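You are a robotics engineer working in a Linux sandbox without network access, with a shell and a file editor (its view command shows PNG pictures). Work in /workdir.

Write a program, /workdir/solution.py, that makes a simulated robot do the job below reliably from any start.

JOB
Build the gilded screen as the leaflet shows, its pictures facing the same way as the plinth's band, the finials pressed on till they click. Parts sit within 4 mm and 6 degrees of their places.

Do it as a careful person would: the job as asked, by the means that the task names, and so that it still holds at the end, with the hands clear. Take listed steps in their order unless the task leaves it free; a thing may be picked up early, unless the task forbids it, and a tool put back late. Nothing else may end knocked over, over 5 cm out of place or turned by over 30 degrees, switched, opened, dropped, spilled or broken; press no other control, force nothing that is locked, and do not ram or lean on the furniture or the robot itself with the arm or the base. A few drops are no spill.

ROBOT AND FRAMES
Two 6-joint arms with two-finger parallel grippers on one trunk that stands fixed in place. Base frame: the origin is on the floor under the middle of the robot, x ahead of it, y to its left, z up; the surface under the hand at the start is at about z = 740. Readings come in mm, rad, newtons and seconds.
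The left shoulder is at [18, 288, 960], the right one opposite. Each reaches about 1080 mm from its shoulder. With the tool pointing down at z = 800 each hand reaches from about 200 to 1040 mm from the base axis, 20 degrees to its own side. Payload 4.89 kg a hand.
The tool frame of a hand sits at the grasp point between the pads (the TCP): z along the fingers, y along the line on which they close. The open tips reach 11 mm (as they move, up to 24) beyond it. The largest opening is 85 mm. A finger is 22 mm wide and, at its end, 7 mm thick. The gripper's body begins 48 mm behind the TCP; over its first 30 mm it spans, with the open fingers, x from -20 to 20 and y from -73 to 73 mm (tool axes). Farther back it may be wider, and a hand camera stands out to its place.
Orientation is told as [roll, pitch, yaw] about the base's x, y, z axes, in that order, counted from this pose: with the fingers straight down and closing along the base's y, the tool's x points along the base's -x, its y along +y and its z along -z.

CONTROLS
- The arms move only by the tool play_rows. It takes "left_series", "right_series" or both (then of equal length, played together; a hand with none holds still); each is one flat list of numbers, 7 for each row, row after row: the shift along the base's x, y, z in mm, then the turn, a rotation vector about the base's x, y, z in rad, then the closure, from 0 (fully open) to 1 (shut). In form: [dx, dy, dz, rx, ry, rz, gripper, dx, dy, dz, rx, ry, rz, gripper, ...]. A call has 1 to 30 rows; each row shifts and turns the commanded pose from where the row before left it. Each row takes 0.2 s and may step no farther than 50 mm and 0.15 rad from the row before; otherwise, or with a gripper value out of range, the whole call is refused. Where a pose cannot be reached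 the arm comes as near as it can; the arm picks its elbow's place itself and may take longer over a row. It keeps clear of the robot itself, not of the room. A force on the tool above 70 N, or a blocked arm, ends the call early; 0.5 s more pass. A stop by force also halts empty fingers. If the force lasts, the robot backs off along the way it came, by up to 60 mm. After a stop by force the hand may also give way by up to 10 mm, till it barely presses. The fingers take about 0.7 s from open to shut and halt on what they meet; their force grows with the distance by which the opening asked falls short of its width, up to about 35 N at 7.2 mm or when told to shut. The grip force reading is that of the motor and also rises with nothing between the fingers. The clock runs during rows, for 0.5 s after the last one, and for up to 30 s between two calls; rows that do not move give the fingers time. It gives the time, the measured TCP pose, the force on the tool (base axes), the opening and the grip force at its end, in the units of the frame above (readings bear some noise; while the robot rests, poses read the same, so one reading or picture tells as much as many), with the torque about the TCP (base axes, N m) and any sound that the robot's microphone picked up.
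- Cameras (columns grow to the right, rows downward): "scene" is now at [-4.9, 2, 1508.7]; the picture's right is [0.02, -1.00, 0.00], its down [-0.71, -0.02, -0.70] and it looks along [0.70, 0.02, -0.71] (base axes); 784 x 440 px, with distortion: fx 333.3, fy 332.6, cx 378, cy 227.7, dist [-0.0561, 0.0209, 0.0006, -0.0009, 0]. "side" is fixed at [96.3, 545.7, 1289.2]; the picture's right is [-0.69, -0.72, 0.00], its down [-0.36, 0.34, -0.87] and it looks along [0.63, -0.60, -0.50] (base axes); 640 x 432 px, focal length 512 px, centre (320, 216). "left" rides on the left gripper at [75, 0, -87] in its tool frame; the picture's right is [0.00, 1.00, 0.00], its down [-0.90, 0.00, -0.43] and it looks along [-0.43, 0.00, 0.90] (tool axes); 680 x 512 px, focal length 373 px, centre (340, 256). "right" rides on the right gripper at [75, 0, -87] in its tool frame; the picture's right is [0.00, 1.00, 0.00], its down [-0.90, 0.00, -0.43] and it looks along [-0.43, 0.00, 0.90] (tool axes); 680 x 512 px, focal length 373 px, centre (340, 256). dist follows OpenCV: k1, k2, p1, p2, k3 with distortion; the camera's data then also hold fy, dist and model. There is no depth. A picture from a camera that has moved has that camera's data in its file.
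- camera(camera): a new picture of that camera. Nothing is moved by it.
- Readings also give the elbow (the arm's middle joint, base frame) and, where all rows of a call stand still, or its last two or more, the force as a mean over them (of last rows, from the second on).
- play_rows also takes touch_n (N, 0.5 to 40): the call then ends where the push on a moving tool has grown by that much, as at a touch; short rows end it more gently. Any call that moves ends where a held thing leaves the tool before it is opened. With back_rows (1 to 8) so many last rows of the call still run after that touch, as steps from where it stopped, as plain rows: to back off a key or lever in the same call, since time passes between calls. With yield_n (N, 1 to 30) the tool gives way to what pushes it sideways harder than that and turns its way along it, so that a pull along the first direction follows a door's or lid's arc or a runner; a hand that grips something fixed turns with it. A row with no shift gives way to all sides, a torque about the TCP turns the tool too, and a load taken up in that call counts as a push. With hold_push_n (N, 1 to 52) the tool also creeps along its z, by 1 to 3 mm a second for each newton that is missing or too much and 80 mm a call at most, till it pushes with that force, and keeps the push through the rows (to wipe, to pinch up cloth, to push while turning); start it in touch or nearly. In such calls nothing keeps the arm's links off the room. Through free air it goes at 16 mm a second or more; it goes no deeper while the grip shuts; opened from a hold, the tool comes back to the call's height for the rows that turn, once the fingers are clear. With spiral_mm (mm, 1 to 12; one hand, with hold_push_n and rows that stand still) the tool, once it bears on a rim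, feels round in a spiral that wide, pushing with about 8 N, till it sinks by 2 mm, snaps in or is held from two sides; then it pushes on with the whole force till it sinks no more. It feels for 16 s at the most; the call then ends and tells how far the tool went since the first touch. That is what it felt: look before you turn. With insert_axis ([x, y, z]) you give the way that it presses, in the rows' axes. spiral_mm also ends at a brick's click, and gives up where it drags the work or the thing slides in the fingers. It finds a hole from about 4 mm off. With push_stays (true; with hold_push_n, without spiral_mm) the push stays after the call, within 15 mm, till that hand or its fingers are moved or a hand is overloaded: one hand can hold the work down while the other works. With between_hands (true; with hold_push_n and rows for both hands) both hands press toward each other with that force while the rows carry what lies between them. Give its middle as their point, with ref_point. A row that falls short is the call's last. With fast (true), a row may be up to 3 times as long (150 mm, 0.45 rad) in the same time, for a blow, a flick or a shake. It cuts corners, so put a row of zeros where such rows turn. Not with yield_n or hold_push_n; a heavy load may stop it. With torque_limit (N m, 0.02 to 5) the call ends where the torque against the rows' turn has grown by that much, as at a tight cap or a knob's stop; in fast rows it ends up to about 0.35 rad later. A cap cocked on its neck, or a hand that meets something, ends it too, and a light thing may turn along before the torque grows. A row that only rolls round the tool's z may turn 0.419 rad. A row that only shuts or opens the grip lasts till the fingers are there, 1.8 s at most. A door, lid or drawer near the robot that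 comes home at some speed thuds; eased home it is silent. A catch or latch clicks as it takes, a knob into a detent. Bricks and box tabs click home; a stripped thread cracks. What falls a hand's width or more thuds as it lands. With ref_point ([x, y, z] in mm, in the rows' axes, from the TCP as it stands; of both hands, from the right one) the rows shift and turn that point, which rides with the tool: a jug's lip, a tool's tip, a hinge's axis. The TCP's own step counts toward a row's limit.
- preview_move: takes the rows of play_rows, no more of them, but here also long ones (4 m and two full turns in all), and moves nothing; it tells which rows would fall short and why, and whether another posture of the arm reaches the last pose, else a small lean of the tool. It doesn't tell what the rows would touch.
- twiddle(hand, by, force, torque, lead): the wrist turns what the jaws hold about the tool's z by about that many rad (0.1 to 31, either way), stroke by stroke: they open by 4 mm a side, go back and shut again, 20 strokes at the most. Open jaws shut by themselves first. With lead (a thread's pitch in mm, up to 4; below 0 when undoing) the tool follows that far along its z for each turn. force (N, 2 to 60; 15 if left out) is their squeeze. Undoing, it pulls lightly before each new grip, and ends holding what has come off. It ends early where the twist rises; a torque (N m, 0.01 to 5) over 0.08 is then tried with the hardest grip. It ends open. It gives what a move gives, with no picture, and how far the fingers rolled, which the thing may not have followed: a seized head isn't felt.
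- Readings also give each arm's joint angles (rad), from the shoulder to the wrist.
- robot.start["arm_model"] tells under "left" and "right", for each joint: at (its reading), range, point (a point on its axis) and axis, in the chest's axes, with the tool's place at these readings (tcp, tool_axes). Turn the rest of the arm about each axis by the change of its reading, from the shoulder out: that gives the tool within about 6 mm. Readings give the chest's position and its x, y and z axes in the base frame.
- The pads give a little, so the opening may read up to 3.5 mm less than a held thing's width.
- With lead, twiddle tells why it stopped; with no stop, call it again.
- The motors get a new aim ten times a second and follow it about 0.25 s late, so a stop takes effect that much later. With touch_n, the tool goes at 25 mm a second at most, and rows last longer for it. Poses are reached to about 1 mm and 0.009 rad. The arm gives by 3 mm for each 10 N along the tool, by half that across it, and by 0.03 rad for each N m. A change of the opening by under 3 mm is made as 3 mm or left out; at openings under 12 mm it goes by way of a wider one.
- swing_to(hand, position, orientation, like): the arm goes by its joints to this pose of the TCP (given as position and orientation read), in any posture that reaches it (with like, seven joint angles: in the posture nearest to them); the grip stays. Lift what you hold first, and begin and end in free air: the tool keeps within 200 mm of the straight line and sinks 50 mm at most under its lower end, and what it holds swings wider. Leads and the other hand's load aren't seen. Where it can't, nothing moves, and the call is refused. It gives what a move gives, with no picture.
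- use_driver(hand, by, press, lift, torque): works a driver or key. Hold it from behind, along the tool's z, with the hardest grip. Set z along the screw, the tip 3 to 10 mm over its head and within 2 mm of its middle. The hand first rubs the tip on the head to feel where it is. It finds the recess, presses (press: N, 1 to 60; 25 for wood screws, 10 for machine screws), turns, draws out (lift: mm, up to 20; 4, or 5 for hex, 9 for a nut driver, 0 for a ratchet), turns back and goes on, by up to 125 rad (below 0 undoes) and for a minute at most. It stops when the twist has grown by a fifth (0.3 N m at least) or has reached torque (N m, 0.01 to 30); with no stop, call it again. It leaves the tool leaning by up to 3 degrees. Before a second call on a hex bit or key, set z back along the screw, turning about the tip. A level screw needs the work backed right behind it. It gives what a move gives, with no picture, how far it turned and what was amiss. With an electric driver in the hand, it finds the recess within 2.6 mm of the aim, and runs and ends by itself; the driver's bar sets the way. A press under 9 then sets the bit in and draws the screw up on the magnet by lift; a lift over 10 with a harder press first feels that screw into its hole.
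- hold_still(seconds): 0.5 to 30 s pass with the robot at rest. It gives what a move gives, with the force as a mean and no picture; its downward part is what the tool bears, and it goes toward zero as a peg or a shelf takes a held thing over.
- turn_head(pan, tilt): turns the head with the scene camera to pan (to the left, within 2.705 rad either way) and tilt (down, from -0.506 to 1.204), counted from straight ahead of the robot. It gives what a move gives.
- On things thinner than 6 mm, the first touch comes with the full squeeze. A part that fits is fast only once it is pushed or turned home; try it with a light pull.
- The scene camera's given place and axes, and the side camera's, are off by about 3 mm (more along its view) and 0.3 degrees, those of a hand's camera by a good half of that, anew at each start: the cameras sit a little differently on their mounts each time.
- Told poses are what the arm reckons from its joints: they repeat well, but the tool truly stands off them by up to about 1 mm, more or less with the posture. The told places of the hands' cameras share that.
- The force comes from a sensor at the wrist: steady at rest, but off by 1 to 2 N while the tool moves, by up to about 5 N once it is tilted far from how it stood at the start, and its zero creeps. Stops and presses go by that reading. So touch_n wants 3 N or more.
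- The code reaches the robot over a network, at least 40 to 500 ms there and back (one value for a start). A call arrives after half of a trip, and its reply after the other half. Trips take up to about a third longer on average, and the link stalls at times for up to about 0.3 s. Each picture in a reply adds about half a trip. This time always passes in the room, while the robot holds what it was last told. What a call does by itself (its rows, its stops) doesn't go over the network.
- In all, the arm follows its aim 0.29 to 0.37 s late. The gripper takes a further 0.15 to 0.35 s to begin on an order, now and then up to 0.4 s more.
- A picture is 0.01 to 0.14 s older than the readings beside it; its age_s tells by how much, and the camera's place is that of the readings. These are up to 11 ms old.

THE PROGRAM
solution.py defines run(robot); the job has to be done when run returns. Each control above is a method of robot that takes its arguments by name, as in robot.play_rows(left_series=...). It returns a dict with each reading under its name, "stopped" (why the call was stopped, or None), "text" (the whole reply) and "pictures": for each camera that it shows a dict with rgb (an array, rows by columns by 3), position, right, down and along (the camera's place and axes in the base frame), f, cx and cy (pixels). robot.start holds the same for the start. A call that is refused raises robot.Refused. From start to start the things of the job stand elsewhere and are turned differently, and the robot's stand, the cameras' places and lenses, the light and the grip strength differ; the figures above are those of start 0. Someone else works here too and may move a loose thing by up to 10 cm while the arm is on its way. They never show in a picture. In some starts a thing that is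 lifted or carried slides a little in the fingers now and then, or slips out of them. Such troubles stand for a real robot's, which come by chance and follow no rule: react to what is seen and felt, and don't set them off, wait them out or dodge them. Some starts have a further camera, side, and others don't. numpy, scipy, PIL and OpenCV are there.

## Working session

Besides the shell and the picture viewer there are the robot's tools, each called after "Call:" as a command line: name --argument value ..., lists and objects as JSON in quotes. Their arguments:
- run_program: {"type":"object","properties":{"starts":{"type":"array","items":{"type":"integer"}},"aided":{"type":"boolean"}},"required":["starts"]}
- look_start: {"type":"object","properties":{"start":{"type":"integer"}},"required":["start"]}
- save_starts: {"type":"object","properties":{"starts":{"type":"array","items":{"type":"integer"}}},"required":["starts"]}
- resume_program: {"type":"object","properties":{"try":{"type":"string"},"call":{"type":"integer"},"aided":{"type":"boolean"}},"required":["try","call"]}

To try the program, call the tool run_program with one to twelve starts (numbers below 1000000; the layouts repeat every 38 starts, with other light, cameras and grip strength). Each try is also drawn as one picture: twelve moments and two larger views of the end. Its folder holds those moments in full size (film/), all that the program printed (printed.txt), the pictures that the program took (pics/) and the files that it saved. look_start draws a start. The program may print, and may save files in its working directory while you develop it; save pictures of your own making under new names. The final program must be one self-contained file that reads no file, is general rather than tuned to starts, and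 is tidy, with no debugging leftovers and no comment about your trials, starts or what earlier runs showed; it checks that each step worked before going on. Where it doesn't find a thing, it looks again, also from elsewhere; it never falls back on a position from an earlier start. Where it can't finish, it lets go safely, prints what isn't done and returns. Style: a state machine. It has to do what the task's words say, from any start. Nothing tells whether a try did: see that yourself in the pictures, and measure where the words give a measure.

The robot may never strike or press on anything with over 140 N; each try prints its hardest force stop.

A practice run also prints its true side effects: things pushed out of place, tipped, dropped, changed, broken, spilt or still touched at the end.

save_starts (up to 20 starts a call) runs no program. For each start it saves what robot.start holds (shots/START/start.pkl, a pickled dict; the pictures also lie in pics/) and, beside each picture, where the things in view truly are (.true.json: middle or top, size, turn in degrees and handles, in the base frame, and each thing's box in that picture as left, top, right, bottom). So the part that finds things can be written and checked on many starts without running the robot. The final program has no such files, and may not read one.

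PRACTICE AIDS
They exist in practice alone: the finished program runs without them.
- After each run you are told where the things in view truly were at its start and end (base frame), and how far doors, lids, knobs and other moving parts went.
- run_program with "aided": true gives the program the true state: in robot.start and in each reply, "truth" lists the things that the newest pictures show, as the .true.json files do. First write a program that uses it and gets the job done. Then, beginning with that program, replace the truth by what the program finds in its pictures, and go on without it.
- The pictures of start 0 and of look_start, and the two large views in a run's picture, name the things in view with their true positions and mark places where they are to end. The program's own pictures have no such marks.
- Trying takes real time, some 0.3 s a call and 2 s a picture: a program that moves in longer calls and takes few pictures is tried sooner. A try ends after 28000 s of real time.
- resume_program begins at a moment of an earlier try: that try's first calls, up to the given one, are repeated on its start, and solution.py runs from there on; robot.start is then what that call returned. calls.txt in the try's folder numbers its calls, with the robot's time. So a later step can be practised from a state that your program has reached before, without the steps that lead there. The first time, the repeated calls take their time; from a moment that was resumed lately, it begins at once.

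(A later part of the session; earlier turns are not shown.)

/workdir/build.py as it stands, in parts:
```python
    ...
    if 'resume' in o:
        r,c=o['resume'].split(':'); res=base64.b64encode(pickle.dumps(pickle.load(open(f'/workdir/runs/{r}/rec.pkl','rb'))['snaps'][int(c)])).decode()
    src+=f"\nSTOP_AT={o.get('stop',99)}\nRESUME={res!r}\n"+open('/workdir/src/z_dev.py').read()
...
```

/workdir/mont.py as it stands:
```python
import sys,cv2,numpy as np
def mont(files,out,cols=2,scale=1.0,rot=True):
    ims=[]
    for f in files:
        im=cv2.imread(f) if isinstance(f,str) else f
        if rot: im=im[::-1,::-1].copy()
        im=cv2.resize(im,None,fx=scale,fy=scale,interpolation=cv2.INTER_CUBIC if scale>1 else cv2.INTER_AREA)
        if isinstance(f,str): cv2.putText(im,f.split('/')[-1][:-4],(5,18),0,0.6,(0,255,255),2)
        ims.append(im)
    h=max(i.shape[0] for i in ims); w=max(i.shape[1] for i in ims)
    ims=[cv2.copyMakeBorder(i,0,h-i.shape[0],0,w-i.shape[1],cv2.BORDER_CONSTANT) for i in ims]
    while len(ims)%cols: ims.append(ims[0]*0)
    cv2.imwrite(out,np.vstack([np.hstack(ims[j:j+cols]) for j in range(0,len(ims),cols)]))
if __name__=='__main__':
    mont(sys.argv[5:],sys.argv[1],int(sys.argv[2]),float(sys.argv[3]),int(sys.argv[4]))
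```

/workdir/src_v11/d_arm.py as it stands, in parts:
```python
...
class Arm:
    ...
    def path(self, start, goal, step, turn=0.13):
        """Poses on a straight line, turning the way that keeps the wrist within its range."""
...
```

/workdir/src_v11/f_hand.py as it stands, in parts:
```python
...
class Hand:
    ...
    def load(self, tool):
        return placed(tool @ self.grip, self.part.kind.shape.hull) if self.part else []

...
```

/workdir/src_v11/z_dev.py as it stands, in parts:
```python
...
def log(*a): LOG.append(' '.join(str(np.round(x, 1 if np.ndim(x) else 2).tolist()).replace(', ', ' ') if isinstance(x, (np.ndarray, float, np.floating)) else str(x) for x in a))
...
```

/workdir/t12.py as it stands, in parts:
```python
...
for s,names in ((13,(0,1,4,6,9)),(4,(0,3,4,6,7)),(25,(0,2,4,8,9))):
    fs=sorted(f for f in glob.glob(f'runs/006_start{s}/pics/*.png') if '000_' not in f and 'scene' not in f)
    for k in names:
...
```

Call:
run_program --starts '[183,184,185,186,187,188,189,190,192,193,194,196]'

```text
start 183: the program ran to its end; ended at 1949 s after 699 calls; force stops 0; side effects: none; picture: runs/033_start183/film.png
truly, at the start (base frame, mm): grooved post middle [694.0, 415.0, 848.0], turned -90.0 degrees; grooved post middle [694.0, 360.0, 848.0], turned -90.0 degrees; grooved post middle [694.0, 305.0, 848.0], turned -90.0 degrees; grooved post middle [694.0, 250.0, 848.0], turned -90.0 degrees; short green panel middle [654.0, -290.0, 776.0], turned -90.0 degrees; gilded rail middle [532.0, 198.0, 760.0], turned -76.0 degrees; short green panel middle [599.0, -190.0, 776.0], turned -90.0 degrees; gilded rail middle [573.0, 435.0, 760.0], turned -41.0 degrees; short green panel middle [599.0, -290.0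, 776.0], turned -90.0 degrees; gilded rail middle [554.0, 325.0, 760.0], turned -8.0 degrees; lily panel middle [709.0, -290.0, 792.0], turned -90.0 degrees; olive panel middle [654.0, -190.0, 792.0], turned -90.0 degrees; star panel middle [709.0, -190.0, 792.0], turned -90.0 degrees; top beam middle [477.0, -15.0, 761.0], turned -112.0 degrees; sun crest middle [539.0, -290.0, 789.0], turned -90.0 degrees; acorn finial middle [492.0, 452.0, 763.0], turned -93.0 degrees
truly, at the end (base frame, mm): grooved post middle [614.0, 178.0, 852.0], turned -90.0 degrees; grooved post middle [614.0, 96.0, 852.0], turned -90.0 degrees; grooved post middle [614.0, -68.0, 852.0], turned -90.0 degrees; grooved post middle [614.0, 14.0, 852.0], turned 90.0 degrees; short green panel middle [614.0, -26.0, 802.0], turned -90.0 degrees; gilded rail middle [613.0, 137.0, 830.0], turned -90.0 degrees; short green panel middle [614.0, 54.0, 802.0], turned -90.0 degrees; gilded rail middle [614.0, 55.0, 830.0], turned 90.0 degrees; short green panel middle [614.0, 138.0, 802.0], turned -90.0 degrees; gilded rail middle [614.0, -28.0, 830.0], turned -90.0 degrees; lily panel middle [614.0, 138.0, 874.0], turned -90.0 degrees; olive panel middle [613.0, 55.0, 874.0], turned -90.0 degrees; star panel middle [614.0, -28.0, 874.0], turned -91.0 degrees; top beam middle [614.0, 55.0, 921.0], turned -90.0 degrees; sun crest middle [614.0, 55.0, 951.0], turned -91.0 degrees; acorn finial middle [614.0, -68.0, 948.0], turned -153.0 degrees
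built 19 calls 699 t 1949 real 3202 cpu 491 MB 327 ALI:gree ALI:gree ALI:oliv

start 184: the program ran to its end; ended at 1540 s after 629 calls; force stops 0; side effects: none; picture: runs/033_start184/film.png
truly, at the start (base frame, mm): grooved post middle [744.0, 315.0, 848.0], turned -90.0 degrees; grooved post middle [744.0, 260.0, 848.0], turned -90.0 degrees; grooved post middle [744.0, 205.0, 848.0], turned -90.0 degrees; grooved post middle [744.0, 150.0, 848.0], turned -90.0 degrees; short green panel middle [704.0, -390.0, 776.0], turned -90.0 degrees; gilded rail middle [843.0, 269.0, 748.0], turned -123.0 degrees; short green panel middle [649.0, -290.0, 776.0], turned -90.0 degrees; gilded rail middle [678.0, 166.0, 760.0], turned -43.0 degrees; short green panel middle [649.0, -390.0, 776.0], turned -90.0 degrees; gilded rail middle [615.0, 352.0, 760.0], turned 151.0 degrees; lily panel middle [759.0, -390.0, 792.0], turned -90.0 degrees; olive panel middle [704.0, -290.0, 792.0], turned -90.0 degrees; star panel middle [759.0, -290.0, 792.0], turned -90.0 degrees; top beam middle [525.0, -212.0, 761.0], turned 83.0 degrees; sun crest middle [589.0, -390.0, 789.0], turned -90.0 degrees; acorn finial middle [496.0, 185.0, 763.0], turned 12.0 degrees
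truly, at the end (base frame, mm): grooved post middle [664.0, -86.0, 852.0], turned 90.0 degrees; grooved post middle [664.0, -168.0, 852.0], turned -90.0 degrees; grooved post middle [664.0, -4.0, 852.0], turned -90.0 degrees; grooved post middle [664.0, 78.0, 852.0], turned -90.0 degrees; short green panel middle [664.0, -46.0, 802.0], turned -90.0 degrees; gilded rail middle [664.0, -126.0, 830.0], turned 90.0 degrees; short green panel middle [664.0, -127.0, 802.0], turned -90.0 degrees; gilded rail middle [664.0, 36.0, 830.0], turned 90.0 degrees; short green panel middle [664.0, 38.0, 802.0], turned -90.0 degrees; gilded rail middle [664.0, -46.0, 830.0], turned 90.0 degrees; lily panel middle [664.0, 37.0, 874.0], turned -90.0 degrees; olive panel middle [664.0, -44.0, 874.0], turned -90.0 degrees; star panel middle [663.0, -126.0, 874.0], turned -90.0 degrees; top beam middle [664.0, -45.0, 921.0], turned 90.0 degrees; sun crest middle [664.0, -45.0, 951.0], turned -89.0 degrees; acorn finial middle [664.0, -168.0, 948.0], turned 160.0 degrees
built 19 calls 629 t 1540 real 2693 cpu 377 MB 336 ALI:post ALI:lily ALI:star

start 185: the program ran to its end; ended at 2173 s after 791 calls; force stops 0; side effects: none; picture: runs/033_start185/film.png
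truly, at the start (base frame, mm): grooved post middle [744.0, 365.0, 848.0], turned -90.0 degrees; grooved post middle [744.0, 310.0, 848.0], turned -90.0 degrees; grooved post middle [744.0, 255.0, 848.0], turned -90.0 degrees; grooved post middle [744.0, 200.0, 848.0], turned -90.0 degrees; short green panel middle [704.0, -340.0, 776.0], turned -90.0 degrees; gilded rail middle [830.0, 296.0, 748.0], turned -154.0 degrees; short green panel middle [649.0, -240.0, 776.0], turned -90.0 degrees; gilded rail middle [588.0, 344.0, 760.0], turned -176.0 degrees; short green panel middle [649.0, -340.0, 776.0], turned -90.0 degrees; gilded rail middle [608.0, 197.0, 760.0], turned -155.0 degrees; lily panel middle [759.0, -340.0, 792.0], turned -90.0 degrees; olive panel middle [704.0, -240.0, 792.0], turned -90.0 degrees; star panel middle [759.0, -240.0, 792.0], turned -90.0 degrees; top beam middle [509.0, -57.0, 761.0], turned 79.0 degrees; sun crest middle [589.0, -340.0, 789.0], turned -90.0 degrees; acorn finial middle [467.0, 383.0, 750.0], turned 113.0 degrees
truly, at the end (base frame, mm): grooved post middle [665.0, -121.0, 811.0], turned 90.0 degrees; grooved post middle [668.0, -213.0, 786.0], turned 90.0 degrees; grooved post middle [666.0, -36.0, 811.0], turned -90.0 degrees; grooved post middle [664.0, 127.0, 852.0], turned 90.0 degrees; short green panel middle [556.0, 125.0, 772.0], turned -45.0 degrees; gilded rail middle [830.0, 296.0, 748.0], turned -154.0 degrees; short green panel middle [649.0, -240.0, 776.0], turned -90.0 degrees; gilded rail middle [588.0, 344.0, 760.0], turned -176.0 degrees; short green panel middle [663.0, 87.0, 802.0], turned -90.0 degrees; gilded rail middle [608.0, 197.0, 760.0], turned -155.0 degrees; lily panel middle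 [759.0, -340.0, 792.0], turned -90.0 degrees; olive panel middle [704.0, -240.0, 792.0], turned -90.0 degrees; star panel middle [759.0, -240.0, 792.0], turned -90.0 degrees; top beam middle [509.0, -57.0, 761.0], turned 79.0 degrees; sun crest middle [589.0, -340.0, 789.0], turned -90.0 degrees; acorn finial middle [467.0, 383.0, 750.0], turned 113.0 degrees
built 5 calls 791 t 2173 real 3590 cpu 572 MB 350 ALI:post ALI:post PRO:gree PRO:gree INS:gree ALI:gree INS:gree ALI:gree INS:gree GRA:gree GRA:gree GRA:gree

start 186: the program ran to its end; ended at 2892 s after 1012 calls; force stops 0; side effects: none; picture: runs/033_start186/film.png
truly, at the start (base frame, mm): grooved post middle [844.0, 365.0, 848.0], turned -90.0 degrees; grooved post middle [844.0, 310.0, 848.0], turned -90.0 degrees; grooved post middle [844.0, 255.0, 848.0], turned -90.0 degrees; grooved post middle [844.0, 200.0, 848.0], turned -90.0 degrees; short green panel middle [804.0, -340.0, 776.0], turned -90.0 degrees; gilded rail middle [848.0, 419.0, 755.0], turned 22.0 degrees; short green panel middle [749.0, -240.0, 776.0], turned -90.0 degrees; gilded rail middle [720.0, 251.0, 760.0], turned 119.0 degrees; short green panel middle [749.0, -340.0, 776.0], turned -90.0 degrees; gilded rail middle [718.0, 430.0, 748.0], turned 7.0 degrees; lily panel middle [859.0, -340.0, 792.0], turned -90.0 degrees; olive panel middle [804.0, -240.0, 792.0], turned -90.0 degrees; star panel middle [859.0, -240.0, 792.0], turned -90.0 degrees; top beam middle [629.0, -132.0, 761.0], turned 81.0 degrees; sun crest middle [689.0, -340.0, 789.0], turned -90.0 degrees; acorn finial middle [576.0, 191.0, 750.0], turned -173.0 degrees
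truly, at the end (base frame, mm): grooved post middle [764.0, -37.0, 852.0], turned -90.0 degrees; grooved post middle [763.0, 128.0, 852.0], turned -90.0 degrees; grooved post middle [763.0, 45.0, 852.0], turned -90.0 degrees; grooved post middle [764.0, -119.0, 852.0], turned 90.0 degrees; short green panel middle [763.0, 3.0, 802.0], turned -90.0 degrees; gilded rail middle [763.0, 86.0, 830.0], turned -90.0 degrees; short green panel middle [763.0, -79.0, 802.0], turned -89.0 degrees; gilded rail middle [764.0, -79.0, 830.0], turned -89.0 degrees; short green panel middle [763.0, 85.0, 802.0], turned -90.0 degrees; gilded rail middle [763.0, 3.0, 830.0], turned 90.0 degrees; lily panel middle [763.0, 86.0, 874.0], turned -90.0 degrees; olive panel middle [763.0, 3.0, 874.0], turned -91.0 degrees; star panel middle [764.0, -79.0, 874.0], turned -89.0 degrees; top beam middle [763.0, 4.0, 921.0], turned -90.0 degrees; sun crest middle [763.0, 4.0, 951.0], turned -91.0 degrees; acorn finial middle [763.0, 128.0, 948.0], turned 161.0 degrees
built 19 calls 1012 t 2892 real 4784 cpu 955 MB 332 ALI:gree ALI:star INS:beam INS:beam INS:beam INS:beam INS:beam INS:beam INS:beam INS:beam INS:beam ALI:fini

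start 187: the program ran to its end; ended at 2016 s after 795 calls; force stops 0; side effects: none; picture: runs/033_start187/film.png
truly, at the start (base frame, mm): grooved post middle [694.0, 265.0, 848.0], turned -90.0 degrees; grooved post middle [694.0, 210.0, 848.0], turned -90.0 degrees; grooved post middle [694.0, 155.0, 848.0], turned -90.0 degrees; grooved post middle [694.0, 100.0, 848.0], turned -90.0 degrees; short green panel middle [654.0, -440.0, 776.0], turned -90.0 degrees; gilded rail middle [508.0, 102.0, 760.0], turned 170.0 degrees; short green panel middle [599.0, -340.0, 776.0], turned -90.0 degrees; gilded rail middle [617.0, 115.0, 760.0], turned 94.0 degrees; short green panel middle [599.0, -440.0, 776.0], turned -90.0 degrees; gilded rail middle [733.0, 321.0, 748.0], turned 166.0 degrees; lily panel middle [709.0, -440.0, 792.0], turned -90.0 degrees; olive panel middle [654.0, -340.0, 792.0], turned -90.0 degrees; star panel middle [709.0, -340.0, 792.0], turned -90.0 degrees; top beam middle [459.0, -362.0, 761.0], turned -107.0 degrees; sun crest middle [539.0, -440.0, 789.0], turned -90.0 degrees; acorn finial middle [536.0, -20.0, 762.0], turned 27.0 degrees
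truly, at the end (base frame, mm): grooved post middle [614.0, 28.0, 852.0], turned 90.0 degrees; grooved post middle [614.0, -54.0, 852.0], turned -90.0 degrees; grooved post middle [614.0, -136.0, 852.0], turned -90.0 degrees; grooved post middle [614.0, -217.0, 852.0], turned -90.0 degrees; short green panel middle [614.0, -177.0, 802.0], turned -90.0 degrees; gilded rail middle [614.0, -96.0, 830.0], turned -90.0 degrees; short green panel middle [614.0, -94.0, 802.0], turned -90.0 degrees; gilded rail middle [615.0, -176.0, 830.0], turned -90.0 degrees; short green panel middle [614.0, -12.0, 802.0], turned -90.0 degrees; gilded rail middle [614.0, -13.0, 830.0], turned 90.0 degrees; lily panel middle [614.0, -12.0, 874.0], turned -90.0 degrees; olive panel middle [614.0, -94.0, 874.0], turned -90.0 degrees; star panel middle [615.0, -177.0, 874.0], turned -90.0 degrees; top beam middle [614.0, -95.0, 921.0], turned 90.0 degrees; sun crest middle [614.0, -95.0, 951.0], turned -90.0 degrees; acorn finial middle [614.0, -54.0, 948.0], turned -153.0 degrees
built 19 calls 795 t 2016 real 3421 cpu 612 MB 336 ALI:post GRA:post ALI:fini ALI:cres

start 188: the program ran to its end; ended at 1641 s after 647 calls; force stops 0; side effects: none; picture: runs/033_start188/film.png
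truly, at the start (base frame, mm): grooved post middle [644.0, 265.0, 848.0], turned -90.0 degrees; grooved post middle [644.0, 210.0, 848.0], turned -90.0 degrees; grooved post middle [644.0, 155.0, 848.0], turned -90.0 degrees; grooved post middle [644.0, 100.0, 848.0], turned -90.0 degrees; short green panel middle [604.0, -440.0, 776.0], turned -90.0 degrees; gilded rail middle [718.0, 299.0, 748.0], turned 124.0 degrees; short green panel middle [549.0, -340.0, 776.0], turned -90.0 degrees; gilded rail middle [733.0, 225.0, 748.0], turned -139.0 degrees; short green panel middle [549.0, -440.0, 776.0], turned -90.0 degrees; gilded rail middle [490.0, 171.0, 760.0], turned 83.0 degrees; lily panel middle [659.0, -440.0, 792.0], turned -90.0 degrees; olive panel middle [604.0, -340.0, 792.0], turned -90.0 degrees; star panel middle [659.0, -340.0, 792.0], turned -90.0 degrees; top beam middle [436.0, -26.0, 761.0], turned -93.0 degrees; sun crest middle [489.0, -440.0, 789.0], turned -90.0 degrees; acorn finial middle [423.0, 296.0, 763.0], turned -46.0 degrees
truly, at the end (base frame, mm): grooved post middle [564.0, -136.0, 852.0], turned -90.0 degrees; grooved post middle [563.0, 29.0, 852.0], turned -90.0 degrees; grooved post middle [564.0, -54.0, 852.0], turned -90.0 degrees; grooved post middle [563.0, -218.0, 852.0], turned -91.0 degrees; short green panel middle [563.0, -177.0, 802.0], turned -90.0 degrees; gilded rail middle [564.0, -13.0, 830.0], turned 90.0 degrees; short green panel middle [564.0, -95.0, 802.0], turned -90.0 degrees; gilded rail middle [564.0, -177.0, 830.0], turned 90.0 degrees; short green panel middle [564.0, -13.0, 802.0], turned -90.0 degrees; gilded rail middle [564.0, -95.0, 830.0], turned -90.0 degrees; lily panel middle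 [563.0, -12.0, 874.0], turned -90.0 degrees; olive panel middle [564.0, -95.0, 874.0], turned -90.0 degrees; star panel middle [564.0, -176.0, 874.0], turned -90.0 degrees; top beam middle [564.0, -94.0, 921.0], turned 90.0 degrees; sun crest middle [564.0, -95.0, 951.0], turned -91.0 degrees; acorn finial middle [564.0, -136.0, 948.0], turned -168.0 degrees
built 19 calls 647 t 1641 real 2766 cpu 401 MB 336 ALI:post ALI:post ALI:beam

start 189: the program ran to its end; ended at 2429 s after 864 calls; force stops 0; side effects: none; picture: runs/033_start189/film.png
truly, at the start (base frame, mm): grooved post middle [744.0, 415.0, 848.0], turned -90.0 degrees; grooved post middle [744.0, 360.0, 848.0], turned -90.0 degrees; grooved post middle [744.0, 305.0, 848.0], turned -90.0 degrees; grooved post middle [744.0, 250.0, 848.0], turned -90.0 degrees; short green panel middle [704.0, -290.0, 776.0], turned -90.0 degrees; gilded rail middle [600.0, 483.0, 749.0], turned -1.0 degrees; short green panel middle [649.0, -190.0, 776.0], turned -90.0 degrees; gilded rail middle [831.0, 354.0, 748.0], turned -162.0 degrees; short green panel middle [649.0, -290.0, 776.0], turned -90.0 degrees; gilded rail middle [563.0, 371.0, 760.0], turned -83.0 degrees; lily panel middle [759.0, -290.0, 792.0], turned -90.0 degrees; olive panel middle [704.0, -190.0, 792.0], turned -90.0 degrees; star panel middle [759.0, -190.0, 792.0], turned -90.0 degrees; top beam middle [537.0, 55.0, 761.0], turned -90.0 degrees; sun crest middle [589.0, -290.0, 789.0], turned -90.0 degrees; acorn finial middle [747.0, 167.0, 763.0], turned -115.0 degrees
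truly, at the end (base frame, mm): grooved post middle [664.0, 15.0, 852.0], turned 88.0 degrees; grooved post middle [664.0, 96.0, 852.0], turned -90.0 degrees; grooved post middle [664.0, 181.0, 852.0], turned 90.0 degrees; grooved post middle [676.0, -166.0, 775.0], turned -176.0 degrees; short green panel middle [665.0, -27.0, 802.0], turned -87.0 degrees; gilded rail middle [664.0, 138.0, 830.0], turned -91.0 degrees; short green panel middle [664.0, 55.0, 802.0], turned -90.0 degrees; gilded rail middle [640.0, -22.0, 809.0], turned 55.0 degrees; short green panel middle [664.0, 137.0, 802.0], turned -91.0 degrees; gilded rail middle [663.0, 55.0, 830.0], turned -89.0 degrees; lily panel middle [663.0, 141.0, 874.0], turned -92.0 degrees; olive panel middle [664.0, 55.0, 874.0], turned -89.0 degrees; star panel middle [579.0, -109.0, 761.0], turned -139.0 degrees; top beam middle [531.0, 22.0, 766.0], turned 90.0 degrees; sun crest middle [588.0, -290.0, 789.0], turned -90.0 degrees; acorn finial middle [752.0, 165.0, 762.0], turned -38.0 degrees
built 13 calls 864 t 2429 real 3774 cpu 621 MB 344 ALI:post GRA:post ALI:rail ALI:lily INS:beam INS:beam INS:beam INS:beam INS:beam INS:beam INS:beam INS:beam

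start 190: the program ran to its end; ended at 1422 s after 608 calls; force stops 0; side effects: none; picture: runs/033_start190/film.png
truly, at the start (base frame, mm): grooved post middle [794.0, 315.0, 848.0], turned -90.0 degrees; grooved post middle [794.0, 260.0, 848.0], turned -90.0 degrees; grooved post middle [794.0, 205.0, 848.0], turned -90.0 degrees; grooved post middle [794.0, 150.0, 848.0], turned -90.0 degrees; short green panel middle [754.0, -390.0, 776.0], turned -90.0 degrees; gilded rail middle [657.0, 160.0, 760.0], turned -162.0 degrees; short green panel middle [699.0, -290.0, 776.0], turned -90.0 degrees; gilded rail middle [659.0, 238.0, 760.0], turned 178.0 degrees; short green panel middle [699.0, -390.0, 776.0], turned -90.0 degrees; gilded rail middle [728.0, 163.0, 760.0], turned -87.0 degrees; lily panel middle [809.0, -390.0, 792.0], turned -90.0 degrees; olive panel middle [754.0, -290.0, 792.0], turned -90.0 degrees; star panel middle [809.0, -290.0, 792.0], turned -90.0 degrees; top beam middle [568.0, -164.0, 761.0], turned -97.0 degrees; sun crest middle [639.0, -390.0, 789.0], turned -90.0 degrees; acorn finial middle [558.0, 330.0, 763.0], turned 111.0 degrees
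truly, at the end (base frame, mm): grooved post middle [714.0, -168.0, 852.0], turned -90.0 degrees; grooved post middle [714.0, -86.0, 852.0], turned -90.0 degrees; grooved post middle [714.0, 78.0, 852.0], turned -90.0 degrees; grooved post middle [714.0, -4.0, 852.0], turned -90.0 degrees; short green panel middle [714.0, -44.0, 802.0], turned -90.0 degrees; gilded rail middle [714.0, -128.0, 830.0], turned 89.0 degrees; short green panel middle [714.0, -127.0, 802.0], turned -90.0 degrees; gilded rail middle [714.0, -44.0, 830.0], turned -90.0 degrees; short green panel middle [714.0, 37.0, 802.0], turned -90.0 degrees; gilded rail middle [714.0, 38.0, 830.0], turned -90.0 degrees; lily panel middle [713.0, 37.0, 874.0], turned -90.0 degrees; olive panel middle [714.0, -45.0, 874.0], turned -90.0 degrees; star panel middle [714.0, -127.0, 874.0], turned -90.0 degrees; top beam middle [714.0, -44.0, 921.0], turned 90.0 degrees; sun crest middle [713.0, -44.0, 951.0], turned -89.0 degrees; acorn finial middle [713.0, -168.0, 948.0], turned 152.0 degrees
built 19 calls 608 t 1422 real 2412 cpu 323 MB 331 ALI:oliv ALI:star ALI:beam

start 192: the program ran to its end; ended at 2127 s after 765 calls; force stops 0; side effects: none; picture: runs/033_start192/film.png
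truly, at the start (base frame, mm): grooved post middle [844.0, 415.0, 848.0], turned -90.0 degrees; grooved post middle [844.0, 360.0, 848.0], turned -90.0 degrees; grooved post middle [844.0, 305.0, 848.0], turned -90.0 degrees; grooved post middle [844.0, 250.0, 848.0], turned -90.0 degrees; short green panel middle [804.0, -290.0, 776.0], turned -90.0 degrees; gilded rail middle [710.0, 306.0, 760.0], turned 137.0 degrees; short green panel middle [749.0, -190.0, 776.0], turned -90.0 degrees; gilded rail middle [676.0, 228.0, 760.0], turned 179.0 degrees; short green panel middle [749.0, -290.0, 776.0], turned -90.0 degrees; gilded rail middle [751.0, 466.0, 748.0], turned -180.0 degrees; lily panel middle [859.0, -290.0, 792.0], turned -90.0 degrees; olive panel middle [804.0, -190.0, 792.0], turned -90.0 degrees; star panel middle [859.0, -190.0, 792.0], turned -90.0 degrees; top beam middle [604.0, -10.0, 761.0], turned 86.0 degrees; sun crest middle [689.0, -290.0, 789.0], turned -90.0 degrees; acorn finial middle [575.0, 300.0, 750.0], turned 80.0 degrees
truly, at the end (base frame, mm): grooved post middle [764.0, 96.0, 852.0], turned -89.0 degrees; grooved post middle [764.0, 178.0, 852.0], turned -92.0 degrees; grooved post middle [764.0, 14.0, 852.0], turned -89.0 degrees; grooved post middle [764.0, -68.0, 852.0], turned 90.0 degrees; short green panel middle [764.0, -28.0, 802.0], turned -90.0 degrees; gilded rail middle [763.0, -26.0, 830.0], turned 90.0 degrees; short green panel middle [763.0, 138.0, 802.0], turned -90.0 degrees; gilded rail middle [764.0, 54.0, 830.0], turned -90.0 degrees; short green panel middle [764.0, 55.0, 802.0], turned -90.0 degrees; gilded rail middle [807.0, 100.0, 791.0], turned -61.0 degrees; lily panel middle [764.0,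 137.0, 858.0], turned -90.0 degrees; olive panel middle [764.0, 55.0, 874.0], turned -90.0 degrees; star panel middle [764.0, -27.0, 874.0], turned -90.0 degrees; top beam middle [764.0, 55.0, 921.0], turned 90.0 degrees; sun crest middle [764.0, 54.0, 951.0], turned -91.0 degrees; acorn finial middle [764.0, 96.0, 948.0], turned 61.0 degrees
built 19 calls 765 t 2127 real 3500 cpu 573 MB 332 ALI:rail ALI:rail ALI:fini

start 193: the program ran to its end; ended at 2650 s after 700 calls; force stops 0; side effects: none; picture: runs/033_start193/film.png
truly, at the start (base frame, mm): grooved post middle [794.0, 265.0, 848.0], turned -90.0 degrees; grooved post middle [794.0, 210.0, 848.0], turned -90.0 degrees; grooved post middle [794.0, 155.0, 848.0], turned -90.0 degrees; grooved post middle [794.0, 100.0, 848.0], turned -90.0 degrees; short green panel middle [754.0, -440.0, 776.0], turned -90.0 degrees; gilded rail middle [621.0, 173.0, 760.0], turned 88.0 degrees; short green panel middle [699.0, -340.0, 776.0], turned -90.0 degrees; gilded rail middle [853.0, 157.0, 757.0], turned 47.0 degrees; short green panel middle [699.0, -440.0, 776.0], turned -90.0 degrees; gilded rail middle [890.0, 242.0, 748.0], turned -99.0 degrees; lily panel middle [809.0, -440.0, 792.0], turned -90.0 degrees; olive panel middle [754.0, -340.0, 792.0], turned -90.0 degrees; star panel middle [809.0, -340.0, 792.0], turned -90.0 degrees; top beam middle [587.0, -95.0, 761.0], turned -90.0 degrees; sun crest middle [639.0, -440.0, 789.0], turned -90.0 degrees; acorn finial middle [578.0, 177.0, 762.0], turned -34.0 degrees
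truly, at the end (base frame, mm): grooved post middle [715.0, 30.0, 852.0], turned -90.0 degrees; grooved post middle [717.0, -49.0, 853.0], turned -90.0 degrees; grooved post middle [718.0, -138.0, 853.0], turned 90.0 degrees; grooved post middle [716.0, -217.0, 852.0], turned -90.0 degrees; short green panel middle [586.0, -416.0, 772.0], turned -45.0 degrees; gilded rail middle [621.0, 173.0, 760.0], turned 88.0 degrees; short green panel middle [718.0, -96.0, 817.0], turned -92.0 degrees; gilded rail middle [856.0, 157.0, 756.0], turned 49.0 degrees; short green panel middle [716.0, -10.0, 802.0], turned -90.0 degrees; gilded rail middle [890.0, 242.0, 748.0], turned -99.0 degrees; lily panel middle [809.0, -440.0, 792.0], turned -90.0 degrees; olive panel middle [754.0, -340.0, 792.0], turned -90.0 degrees; star panel middle [809.0, -340.0, 792.0], turned -90.0 degrees; top beam middle [587.0, -95.0, 761.0], turned -90.0 degrees; sun crest middle [639.0, -440.0, 789.0], turned -90.0 degrees; acorn finial middle [578.0, 177.0, 762.0], turned -34.0 degrees
built 6 calls 700 t 2650 real 4110 cpu 543 MB 331 ALI:gree ALI:gree ALI:gree ALI:gree ALI:gree ALI:gree ALI:gree ALI:gree ALI:gree ALI:gree ALI:gree PRO:gree

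start 194: the program ran to its end; ended at 1928 s after 683 calls; force stops 0; side effects: none; picture: runs/033_start194/film.png
truly, at the start (base frame, mm): grooved post middle [794.0, 365.0, 848.0], turned -90.0 degrees; grooved post middle [794.0, 310.0, 848.0], turned -90.0 degrees; grooved post middle [794.0, 255.0, 848.0], turned -90.0 degrees; grooved post middle [794.0, 200.0, 848.0], turned -90.0 degrees; short green panel middle [754.0, -340.0, 776.0], turned -90.0 degrees; gilded rail middle [696.0, 382.0, 760.0], turned -54.0 degrees; short green panel middle [699.0, -240.0, 776.0], turned -90.0 degrees; gilded rail middle [650.0, 308.0, 760.0], turned -149.0 degrees; short green panel middle [699.0, -340.0, 776.0], turned -90.0 degrees; gilded rail middle [871.0, 305.0, 748.0], turned 129.0 degrees; lily panel middle [809.0, -340.0, 792.0], turned -90.0 degrees; olive panel middle [754.0, -240.0, 792.0], turned -90.0 degrees; star panel middle [809.0, -240.0, 792.0], turned -90.0 degrees; top beam middle [530.0, -43.0, 757.0], turned -97.0 degrees; sun crest middle [639.0, -340.0, 789.0], turned -90.0 degrees; acorn finial middle [580.0, 178.0, 763.0], turned 137.0 degrees
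truly, at the end (base frame, mm): grooved post middle [713.0, -36.0, 852.0], turned -90.0 degrees; grooved post middle [714.0, -118.0, 852.0], turned -90.0 degrees; grooved post middle [712.0, 41.0, 853.0], turned -90.0 degrees; grooved post middle [713.0, 133.0, 853.0], turned -90.0 degrees; short green panel middle [713.0, -78.0, 802.0], turned -89.0 degrees; gilded rail middle [696.0, 382.0, 760.0], turned -54.0 degrees; short green panel middle [708.0, 90.0, 843.0], turned -98.0 degrees; gilded rail middle [650.0, 308.0, 760.0], turned -150.0 degrees; short green panel middle [711.0, 85.0, 803.0], turned -87.0 degrees; gilded rail middle [871.0, 305.0, 748.0], turned 129.0 degrees; lily panel middle [809.0, -340.0, 792.0], turned -90.0 degrees; olive panel middle [754.0, -240.0, 792.0], turned -90.0 degrees; star panel middle [809.0, -240.0, 792.0], turned -90.0 degrees; top beam middle [530.0, -43.0, 757.0], turned -97.0 degrees; sun crest middle [639.0, -340.0, 789.0], turned -90.0 degrees; acorn finial middle [583.0, 182.0, 762.0], turned 60.0 degrees
built 6 calls 683 t 1926 real 3308 cpu 649 MB 348 ALI:gree PRE:gree PRE:gree INS:gree INS:gree INS:gree ALI:gree ALI:gree ALI:gree

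start 196: the program ran to its end; ended at 1950 s after 713 calls; force stops 0; side effects: none; picture: runs/033_start196/film.png
truly, at the start (base frame, mm): grooved post middle [744.0, 315.0, 848.0], turned -90.0 degrees; grooved post middle [744.0, 260.0, 848.0], turned -90.0 degrees; grooved post middle [744.0, 205.0, 848.0], turned -90.0 degrees; grooved post middle [744.0, 150.0, 848.0], turned -90.0 degrees; short green panel middle [704.0, -390.0, 776.0], turned -90.0 degrees; gilded rail middle [581.0, 294.0, 760.0], turned -114.0 degrees; short green panel middle [649.0, -290.0, 776.0], turned -90.0 degrees; gilded rail middle [826.0, 330.0, 754.0], turned -10.0 degrees; short green panel middle [649.0, -390.0, 776.0], turned -90.0 degrees; gilded rail middle [664.0, 214.0, 760.0], turned -146.0 degrees; lily panel middle [759.0, -390.0, 792.0], turned -90.0 degrees; olive panel middle [704.0, -290.0, 792.0], turned -90.0 degrees; star panel middle [759.0, -290.0, 792.0], turned -90.0 degrees; top beam middle [472.0, 54.0, 749.0], turned -90.0 degrees; sun crest middle [589.0, -390.0, 789.0], turned -90.0 degrees; acorn finial middle [532.0, 299.0, 762.0], turned 18.0 degrees
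truly, at the end (base frame, mm): grooved post middle [664.0, -86.0, 852.0], turned -90.0 degrees; grooved post middle [664.0, -168.0, 852.0], turned -90.0 degrees; grooved post middle [664.0, -4.0, 852.0], turned -90.0 degrees; grooved post middle [664.0, 78.0, 852.0], turned -91.0 degrees; short green panel middle [664.0, -126.0, 802.0], turned -90.0 degrees; gilded rail middle [664.0, 37.0, 830.0], turned -90.0 degrees; short green panel middle [664.0, -45.0, 802.0], turned -90.0 degrees; gilded rail middle [664.0, -126.0, 830.0], turned 90.0 degrees; short green panel middle [664.0, 37.0, 802.0], turned -90.0 degrees; gilded rail middle [664.0, -45.0, 830.0], turned -90.0 degrees; lily panel middle [664.0, 36.0, 874.0], turned -91.0 degrees; olive panel middle [663.0, -44.0, 874.0], turned -90.0 degrees; star panel middle [664.0, -128.0, 874.0], turned -90.0 degrees; top beam middle [664.0, -45.0, 921.0], turned 90.0 degrees; sun crest middle [664.0, -45.0, 951.0], turned -90.0 degrees; acorn finial middle [664.0, -86.0, 948.0], turned -1.0 degrees
built 19 calls 713 t 1950 real 3135 cpu 470 MB 331 ALI:lily ALI:star ALI:fini
```

```bash
cd /workdir; cat > dr.sh <<'E'
#!/bin/bash
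# dr.sh RUN: the states, troubles and measures from the first drop on
grep -v "camera {\|  paint\|PRINT While\|   #\|  lock\|  search\|  follow" /workdir/runs/$1/log.txt | sed 's/ t [0-9.]* real [0-9]*//; s/ jig .*//; s/ moved \[[^]]*\]//' | awk -v s=${2:-0} '/ call /{n=$3} n>=s' | cut -c1-${4:-150} | head -${3:-80}
E
chmod +x dr.sh; for s in 183 184 185 186 187 188 189 190 192 193 194 196; do echo "== $s"; grep -A14 "  DROP " runs/033_start$s/log.txt >/dev/null; grep "  DROP \|caught\|PRINT [LT]" runs/033_start$s/log.txt | cut -c1-100 | head -12; done
```

```text
== 183
  DROP green panel [-2.6 82.5 164.6]
  DROP green panel [2.7 -81.9 170.4]
  DROP olive panel [3.0 -1.1 183.3]
  PRINT Looking for the finial again.
  PRINT Looking for the finial again.
  PRINT The screen is built.
== 184
  DROP post [-0.9 121.8 100.5]
  DROP lily panel [-0.3 80.8 187.9]
  DROP star panel [-0.7 -82.8 197.6]
  PRINT The screen is built.
== 185
  DROP post [1.6 41.9 114.3]
  caught False [0.0 0.0 0.0 -0.0 -0.0 0.0] 1s
  PRINT Looking for the post again.
  DROP post [1.2 40.9 105.1]
  caught False [0.0 0.0 0.0 -0.0 0.0 -0.0] 1s
  PRINT Looking for the post again.
  PRINT Looking for the green panel again.
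  PRINT Looking for the green panel again.
  PRINT Looking for the green panel again.
== 186
  DROP green panel [-2.7 -81.4 166.9]
  PRINT Looking for the rail again.
  PRINT Looking for the rail again.
  DROP star panel [-1.8 -82.0 193.2]
  PRINT Looking for the beam again.
  PRINT Looking for the beam again.
  PRINT Looking for the beam again.
  PRINT Looking for the beam again.
  DROP finial [-1.9 -121.9 189.8]
  caught False [0.0 0.0 0.0 0.0 0.0 -0.0] 0s
  PRINT Looking for the finial again.
  PRINT Looking for the finial again.
== 187
  DROP post [-3.0 123.2 113.8]
  caught False [0.0 0.0 -0.0 0.0 0.0 0.0] 1s
  PRINT Looking for the post again.
  PRINT Looking for the post again.
  PRINT Looking for the rail again.
  DROP finial [0.3 121.4 199.5]
  DROP crest [1.3 -1.4 205.9]
  PRINT The screen is built.
== 188
  DROP post [-1.3 -122.7 109.4]
  DROP post [-0.3 40.3 107.0]
  DROP beam [-0.5 -0.2 193.6]
  PRINT The screen is built.
== 189
  DROP post [0.7 -122.7 101.2]
  caught False [0.0 -0.0 -0.0 0.0 -0.0 -0.0] 1s
  PRINT Looking for the post again.
  PRINT Looking for the post again.
  DROP rail [-1.8 -81.9 157.8]
  PRINT Looking for the rail again.
  DROP lily panel [0.0 83.5 185.2]
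  PRINT Looking for the beam again.
  PRINT Looking for the beam again.
  PRINT Looking for the beam again.
  PRINT Looking for the beam again.
  PRINT Looking for the beam again.
== 190
  DROP olive panel [2.4 0.9 184.0]
  DROP star panel [0.0 -81.6 191.4]
  DROP beam [-1.1 1.3 198.9]
  PRINT The screen is built.
== 192
  DROP rail [-3.1 -81.6 161.7]
  PRINT Looking for the rail again.
  DROP rail [-2.4 81.1 167.9]
  caught False [-0.0 0.0 0.0 -0.0 -0.0 0.0] 2s
  PRINT Looking for the rail again.
  DROP finial [0.9 -121.7 198.2]
  PRINT Looking for the finial again.
== 193
  DROP green panel [-0.6 83.5 174.4]
  DROP green panel [0.0 1.2 181.5]
  caught True [6.2 0.1 26.9 0.4 -10.2 -0.7] 2s
  PRINT Looking for the green panel again.
  PRINT Looking for the green panel again.
  PRINT Looking for the green panel again.
  PRINT Looking for the green panel again.
  PRINT Looking for the green panel again.
== 194
  DROP green panel [0.3 83.4 180.0]
  PRINT The green panel does not sit; taking it again.
  PRINT Looking for the green panel again.
  PRINT Looking for the green panel again.
== 196
  DROP lily panel [-1.3 81.0 194.2]
  DROP star panel [1.9 -82.0 186.8]
  DROP finial [1.3 -123.8 199.6]
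  caught False [0.0 0.0 0.0 -0.0 -0.0 -0.0] 0s
  PRINT Looking for the finial again.
  PRINT Looking for the finial again.
  PRINT The screen is built.
```

```bash
cd /workdir && ./dr.sh 033_start185 0 400 150 | awk '/DROP /{c++} c>=1' | head -75
```

```text
  DROP post [1.6 41.9 114.3]
  TROUBLE the post slipped out of the left hand
RECOVER call 124
CHECK call 126
  measure 2 q 0.16 off [-0.5 -0.7 1.2 -0.5 0.5 -0.2] anchor [0.0 -0.0]
INSPECT call 128
  measure 2 q 0.21 off [-0.3 2.8 -0.7 2.3 0.2 -0.0] anchor [-0.0 0.0]
  caught False [0.0 0.0 0.0 -0.0 -0.0 0.0] 1s
  PRINT Looking for the post again.
SEARCH call 137
CHOOSE call 149
  plan post 123.0 cost 1.81 sink 0 from [79.4 196.0 63.2] [('left', 22, 44, [0.0, 0.0, 130.9], [0.0, 0.0, -1.0])]
APPROACH call 149
GRASP call 156
CARRY call 160
ALIGN call 163
  measure 2 q 0.66 off [-1.3 -1.8 52.3 -0.1 0.7 0.7] anchor [0.0 -0.0]
  measure 2 q 0.67 off [-0.7 0.5 24.6 0.1 0.1 0.9] anchor [-0.0 0.0]
PROBE call 172
INSERT call 173
RELEASE call 174
CHECK call 176
  measure 2 q 0.63 off [-0.0 0.3 0.6 0.0 -0.1 -0.8] anchor [-0.0 0.0]
CHOOSE call 178
  plan post 41.0 cost 6.62 sink 0 from [122.4 -43.5 -18.0] [('left', 22, 44, [0.0, 14.9, 65.0], [0.0, -1.0, 0.0]), ('right', 22, 40, [0.0, 0.0, 130.9]
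APPROACH call 178
GRASP call 189
HAND_OVER call 193
  inhand q 0.55 [-1.1 -1.9 2.0 -0.0 0.1 -0.1]
CARRY call 206
ALIGN call 210
  DROP post [1.2 40.9 105.1]
  TROUBLE the post slipped out of the right hand
RECOVER call 214
CHECK call 216
  measure 2 q 0.19 off [-0.1 -0.4 1.0 -0.2 0.2 0.3] anchor [0.0 -0.0]
INSPECT call 218
  measure 2 q 0.22 off [1.1 1.4 -1.6 1.3 -1.0 0.1] anchor [-0.0 0.0]
  caught False [0.0 0.0 0.0 -0.0 0.0 -0.0] 1s
  PRINT Looking for the post again.
SEARCH call 228
SURVEY call 239
SURVEY call 280
CHOOSE call 322
  plan green panel 82.0 cost 4.07 sink 34 from [-14.6 -345.7 -6.3] [('right', 8, 30, [0.0, 0.0, 51.1], [0.0, 0.0, -1.0])]
APPROACH call 322
GRASP call 328
CARRY call 332
ALIGN call 336
  measure 2 q 0.75 off [1.6 -0.4 163.4 -0.3 -0.2 -0.2] anchor [-0.8 0.0]
  measure 2 q 0.7 off [0.3 0.7 134.6 0.2 0.4 0.0] anchor [-0.7 -0.3]
PROBE call 345
INSERT call 346
RELEASE call 348
CHECK call 350
  measure 2 q 0.5 off [0.4 0.4 -0.0 0.2 -0.4 -0.5] anchor [-0.5 -0.3]
CHOOSE call 352
  plan green panel 0.0 cost 5.27 sink 34 from [41.9 -344.8 -5.7] [('right', 8, 30, [0.0, 0.0, 51.1], [0.0, 0.0, -1.0])]
APPROACH call 352
GRASP call 361
CARRY call 365
ALIGN call 370
  measure 2 q 0.72 off [0.0 -0.7 163.8 0.5 0.3 0.0] anchor [-0.0 -0.1]
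  measure 2 q 0.68 off [-0.5 -0.1 134.7 0.2 -0.0 -0.0] anchor [0.1 0.1]
PROBE call 377
  TROUBLE the green panel did not go in
RECOVER call 421
REPLAN call 422
  plan green panel 0.0 cost 3.63 sink 34 from [40.9 -344.0 -7.4] [('right', 8.0, None, [-0.5, 1.8, 50.3], [0.0, -0.01, -1.0])]
CARRY call 422
ALIGN call 424
  measure 2 q 0.7 off [0.1 1.4 165.8 -0.1 0.1 -0.1] anchor [0.1 -0.2]
  measure 2 q 0.66 off [-0.3 0.6 131.8 -0.1 0.7 -0.1] anchor [0.1 -0.1]
PROBE call 431
  TROUBLE the green panel did not go in
```

```bash
cd /workdir && ./dr.sh 033_start192 0 600 150 | awk '/DROP /{c++} c>=2' | head -24; echo ======; ./dr.sh 033_start189 0 600 150 | awk '/DROP /{c++} c>=2' | head -60
```

```text
  DROP rail [-2.4 81.1 167.9]
  TROUBLE the rail slipped out of the left hand
RECOVER call 355
CHECK call 357
  measure 2 q 0.37 off [-0.4 -0.3 -0.8 -0.1 -0.3 0.2] anchor [0.3 0.3]
INSPECT call 359
  measure 2 q 0.47 off [-0.5 -0.1 -5.9 -0.1 -0.1 0.2] anchor [0.6 0.0]
  caught False [-0.0 0.0 0.0 -0.0 -0.0 0.0] 2s
  PRINT Looking for the rail again.
SEARCH call 367
SURVEY call 380
SURVEY call 422
CHOOSE call 465
  plan lily panel 82.0 cost 2.46 sink 0 from [92.9 -345.4 11.3] [('right', 8, 30, [0.0, -1.1, 77.0], [0.0, 0.26, -0.97])]
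APPROACH call 465
GRASP call 470
CARRY call 474
ALIGN call 478
  measure 2 q 0.79 off [1.3 0.3 107.1 0.2 0.3 -0.1] anchor [0.0 0.3]
  measure 2 q 0.78 off [0.9 0.1 78.3 0.7 0.3 -0.2] anchor [-0.9 0.3]
PROBE call 485
INSERT call 486
RELEASE call 488
CHECK call 490
======
  DROP rail [-1.8 -81.9 157.8]
  TROUBLE the rail slipped out of the left hand
RECOVER call 369
CHECK call 371
  measure 2 q 0.38 off [-0.1 -0.0 -1.4 0.4 0.2 -0.1] anchor [0.3 -0.1]
CHOOSE call 373
  plan rail 0.0 cost 3.22 sink 16 from [-101.2 316.2 -20.9] [('left', 18, 40, [0.0, 0.0, 29.6], [0.0, 0.0, -1.0])]
APPROACH call 373
GRASP call 382
CARRY call 386
ALIGN call 391
  measure 2 q 0.62 off [-0.7 -1.2 119.1 -0.9 0.0 0.3] anchor [0.3 0.1]
  measure 2 q 0.66 off [0.2 -0.0 94.2 0.1 0.9 -0.3] anchor [0.4 0.2]
PROBE call 397
INSERT call 398
RELEASE call 400
CHECK call 402
  measure 2 q 0.69 off [-0.0 -0.3 -0.5 -0.1 0.3 0.5] anchor [0.3 0.2]
CHOOSE call 404
  plan rail 82.0 cost 6.26 sink 16 from [-62.0 428.3 -33.7] [('left', 68, 85.0, [11.3, 0.0, 8.0], [-1.0, 0.0, -0.0]), ('right', 18, 36, [0.0, 0.0, 29.
APPROACH call 404
  PRINT Looking for the rail again.
SEARCH call 414
CHOOSE call 425
  plan rail 82.0 cost 6.54 sink 16 from [-62.2 429.4 -34.8] [('left', 68, 85.0, [-13.8, 0.0, 4.3], [0.97, 0.0, 0.26]), ('right', 18, 36, [0.0, 0.0, 29
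APPROACH call 425
GRASP call 429
HAND_OVER call 433
  inhand q 0.56 [4.6 -0.2 0.6 0.1 0.9 -0.1]
CARRY call 446
ALIGN call 451
  measure 2 q 0.61 off [0.2 -3.1 124.4 -0.4 -0.1 0.8] anchor [-0.2 0.2]
  measure 2 q 0.59 off [-0.8 0.5 94.3 0.0 0.4 0.1] anchor [0.6 0.2]
PROBE call 458
INSERT call 459
RELEASE call 461
CHECK call 463
  measure 2 q 0.66 off [0.6 -0.3 -0.4 0.4 -0.3 0.2] anchor [-0.0 0.2]
CHOOSE call 465
  plan lily panel 82.0 cost 1.22 sink 0 from [95.8 -344.6 10.2] [('right', 8, 30, [0.0, -1.1, 77.0], [0.0, 0.26, -0.97])]
APPROACH call 465
GRASP call 474
CARRY call 478
ALIGN call 482
  DROP lily panel [0.0 83.5 185.2]
  TROUBLE the lily panel slipped out of the right hand
RECOVER call 486
CHECK call 488
  measure 2 q 0.53 off [1.0 0.5 -1.1 0.6 -1.1 -0.4] anchor [-0.7 -0.1]
CHOOSE call 490
  plan olive panel 0.0 cost 1.29 sink 0 from [39.0 -245.6 10.3] [('right', 8, 30, [0.0, -0.7, 77.1], [0.0, 0.17, -0.98])]
APPROACH call 490
GRASP call 498
CARRY call 502
ALIGN call 507
  measure 2 q 0.73 off [0.9 2.1 107.2 -0.2 0.2 0.1] anchor [-0.2 0.1]
  measure 2 q 0.69 off [-0.6 -0.6 77.3 0.3 0.8 0.3] anchor [-0.3 0.1]
PROBE call 514
INSERT call 515
RELEASE call 517
```

```bash
cd /workdir && cat > pv.py <<'E'
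"""pv.py RUN first last [cols] [scale]: montage of the pictures taken in these calls"""
import sys,glob,os,pickle,cv2
from mont import mont
d='runs/'+sys.argv[1]; rep=pickle.load(open(d+'/rec.pkl','rb'))['replies']
files=[f for f in sorted(glob.glob(d+'/pics/*.png'),key=lambda f:int(os.path.basename(f).split('_')[0])) if not os.path.basename(f).startswith('000_')]
cams=[i+1 for i,(n,r) in enumerate(rep) if n=='camera']; F=dict(zip(cams,files[-len(cams):]))
want=[c for a in sys.argv[2].split(',') for c in range(int(a.split('-')[0]),int(a.split('-')[-1])+1) if c in F]
ims=[]
for c in want:
    im=cv2.imread(F[c]); im=(255*(im/255.)**0.8).astype('uint8'); cv2.putText(im,f'{c} '+F[c].split('_')[-1][:1],(5,25),0,0.9,(0,255,255),2); ims.append(im)
print(want); mont(ims,'v/a.png',int(sys.argv[3]) if len(sys.argv)>3 else 3,float(sys.argv[4]) if len(sys.argv)>4 else 0.62,0)
E
python pv.py 033_start185 217-239
```

```text
[217, 218, 223, 227, 230, 232, 235, 237]
```

View /workdir/v/a.png

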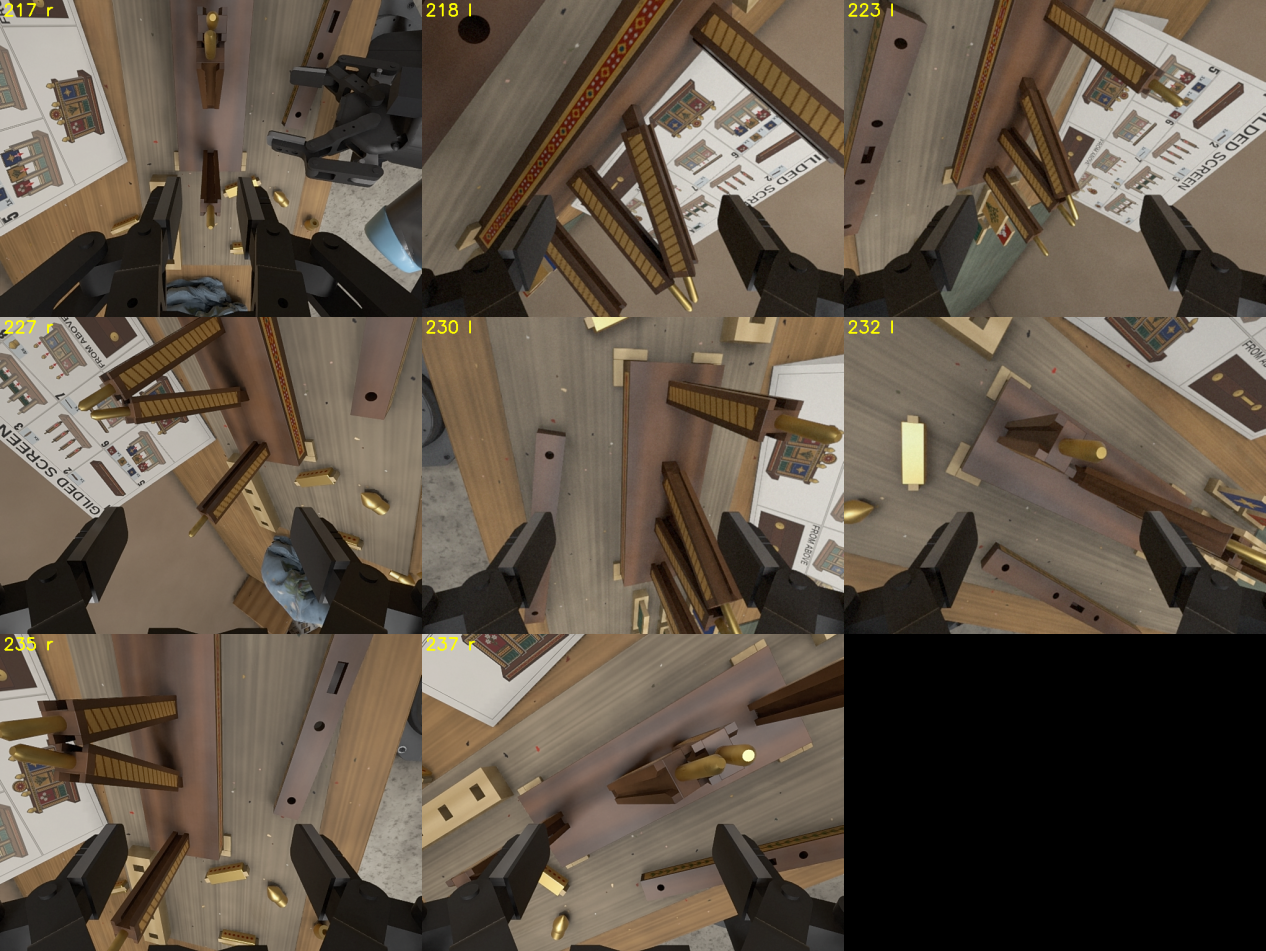

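```bash
cd /workdir && python pv.py 033_start192 358-380 && cp v/a.png v/b.png && python pv.py 033_start189 372-373,392-393 2
```

```text
[358, 359, 364, 366, 369, 371, 374, 378]
[372, 373, 392, 393]
```

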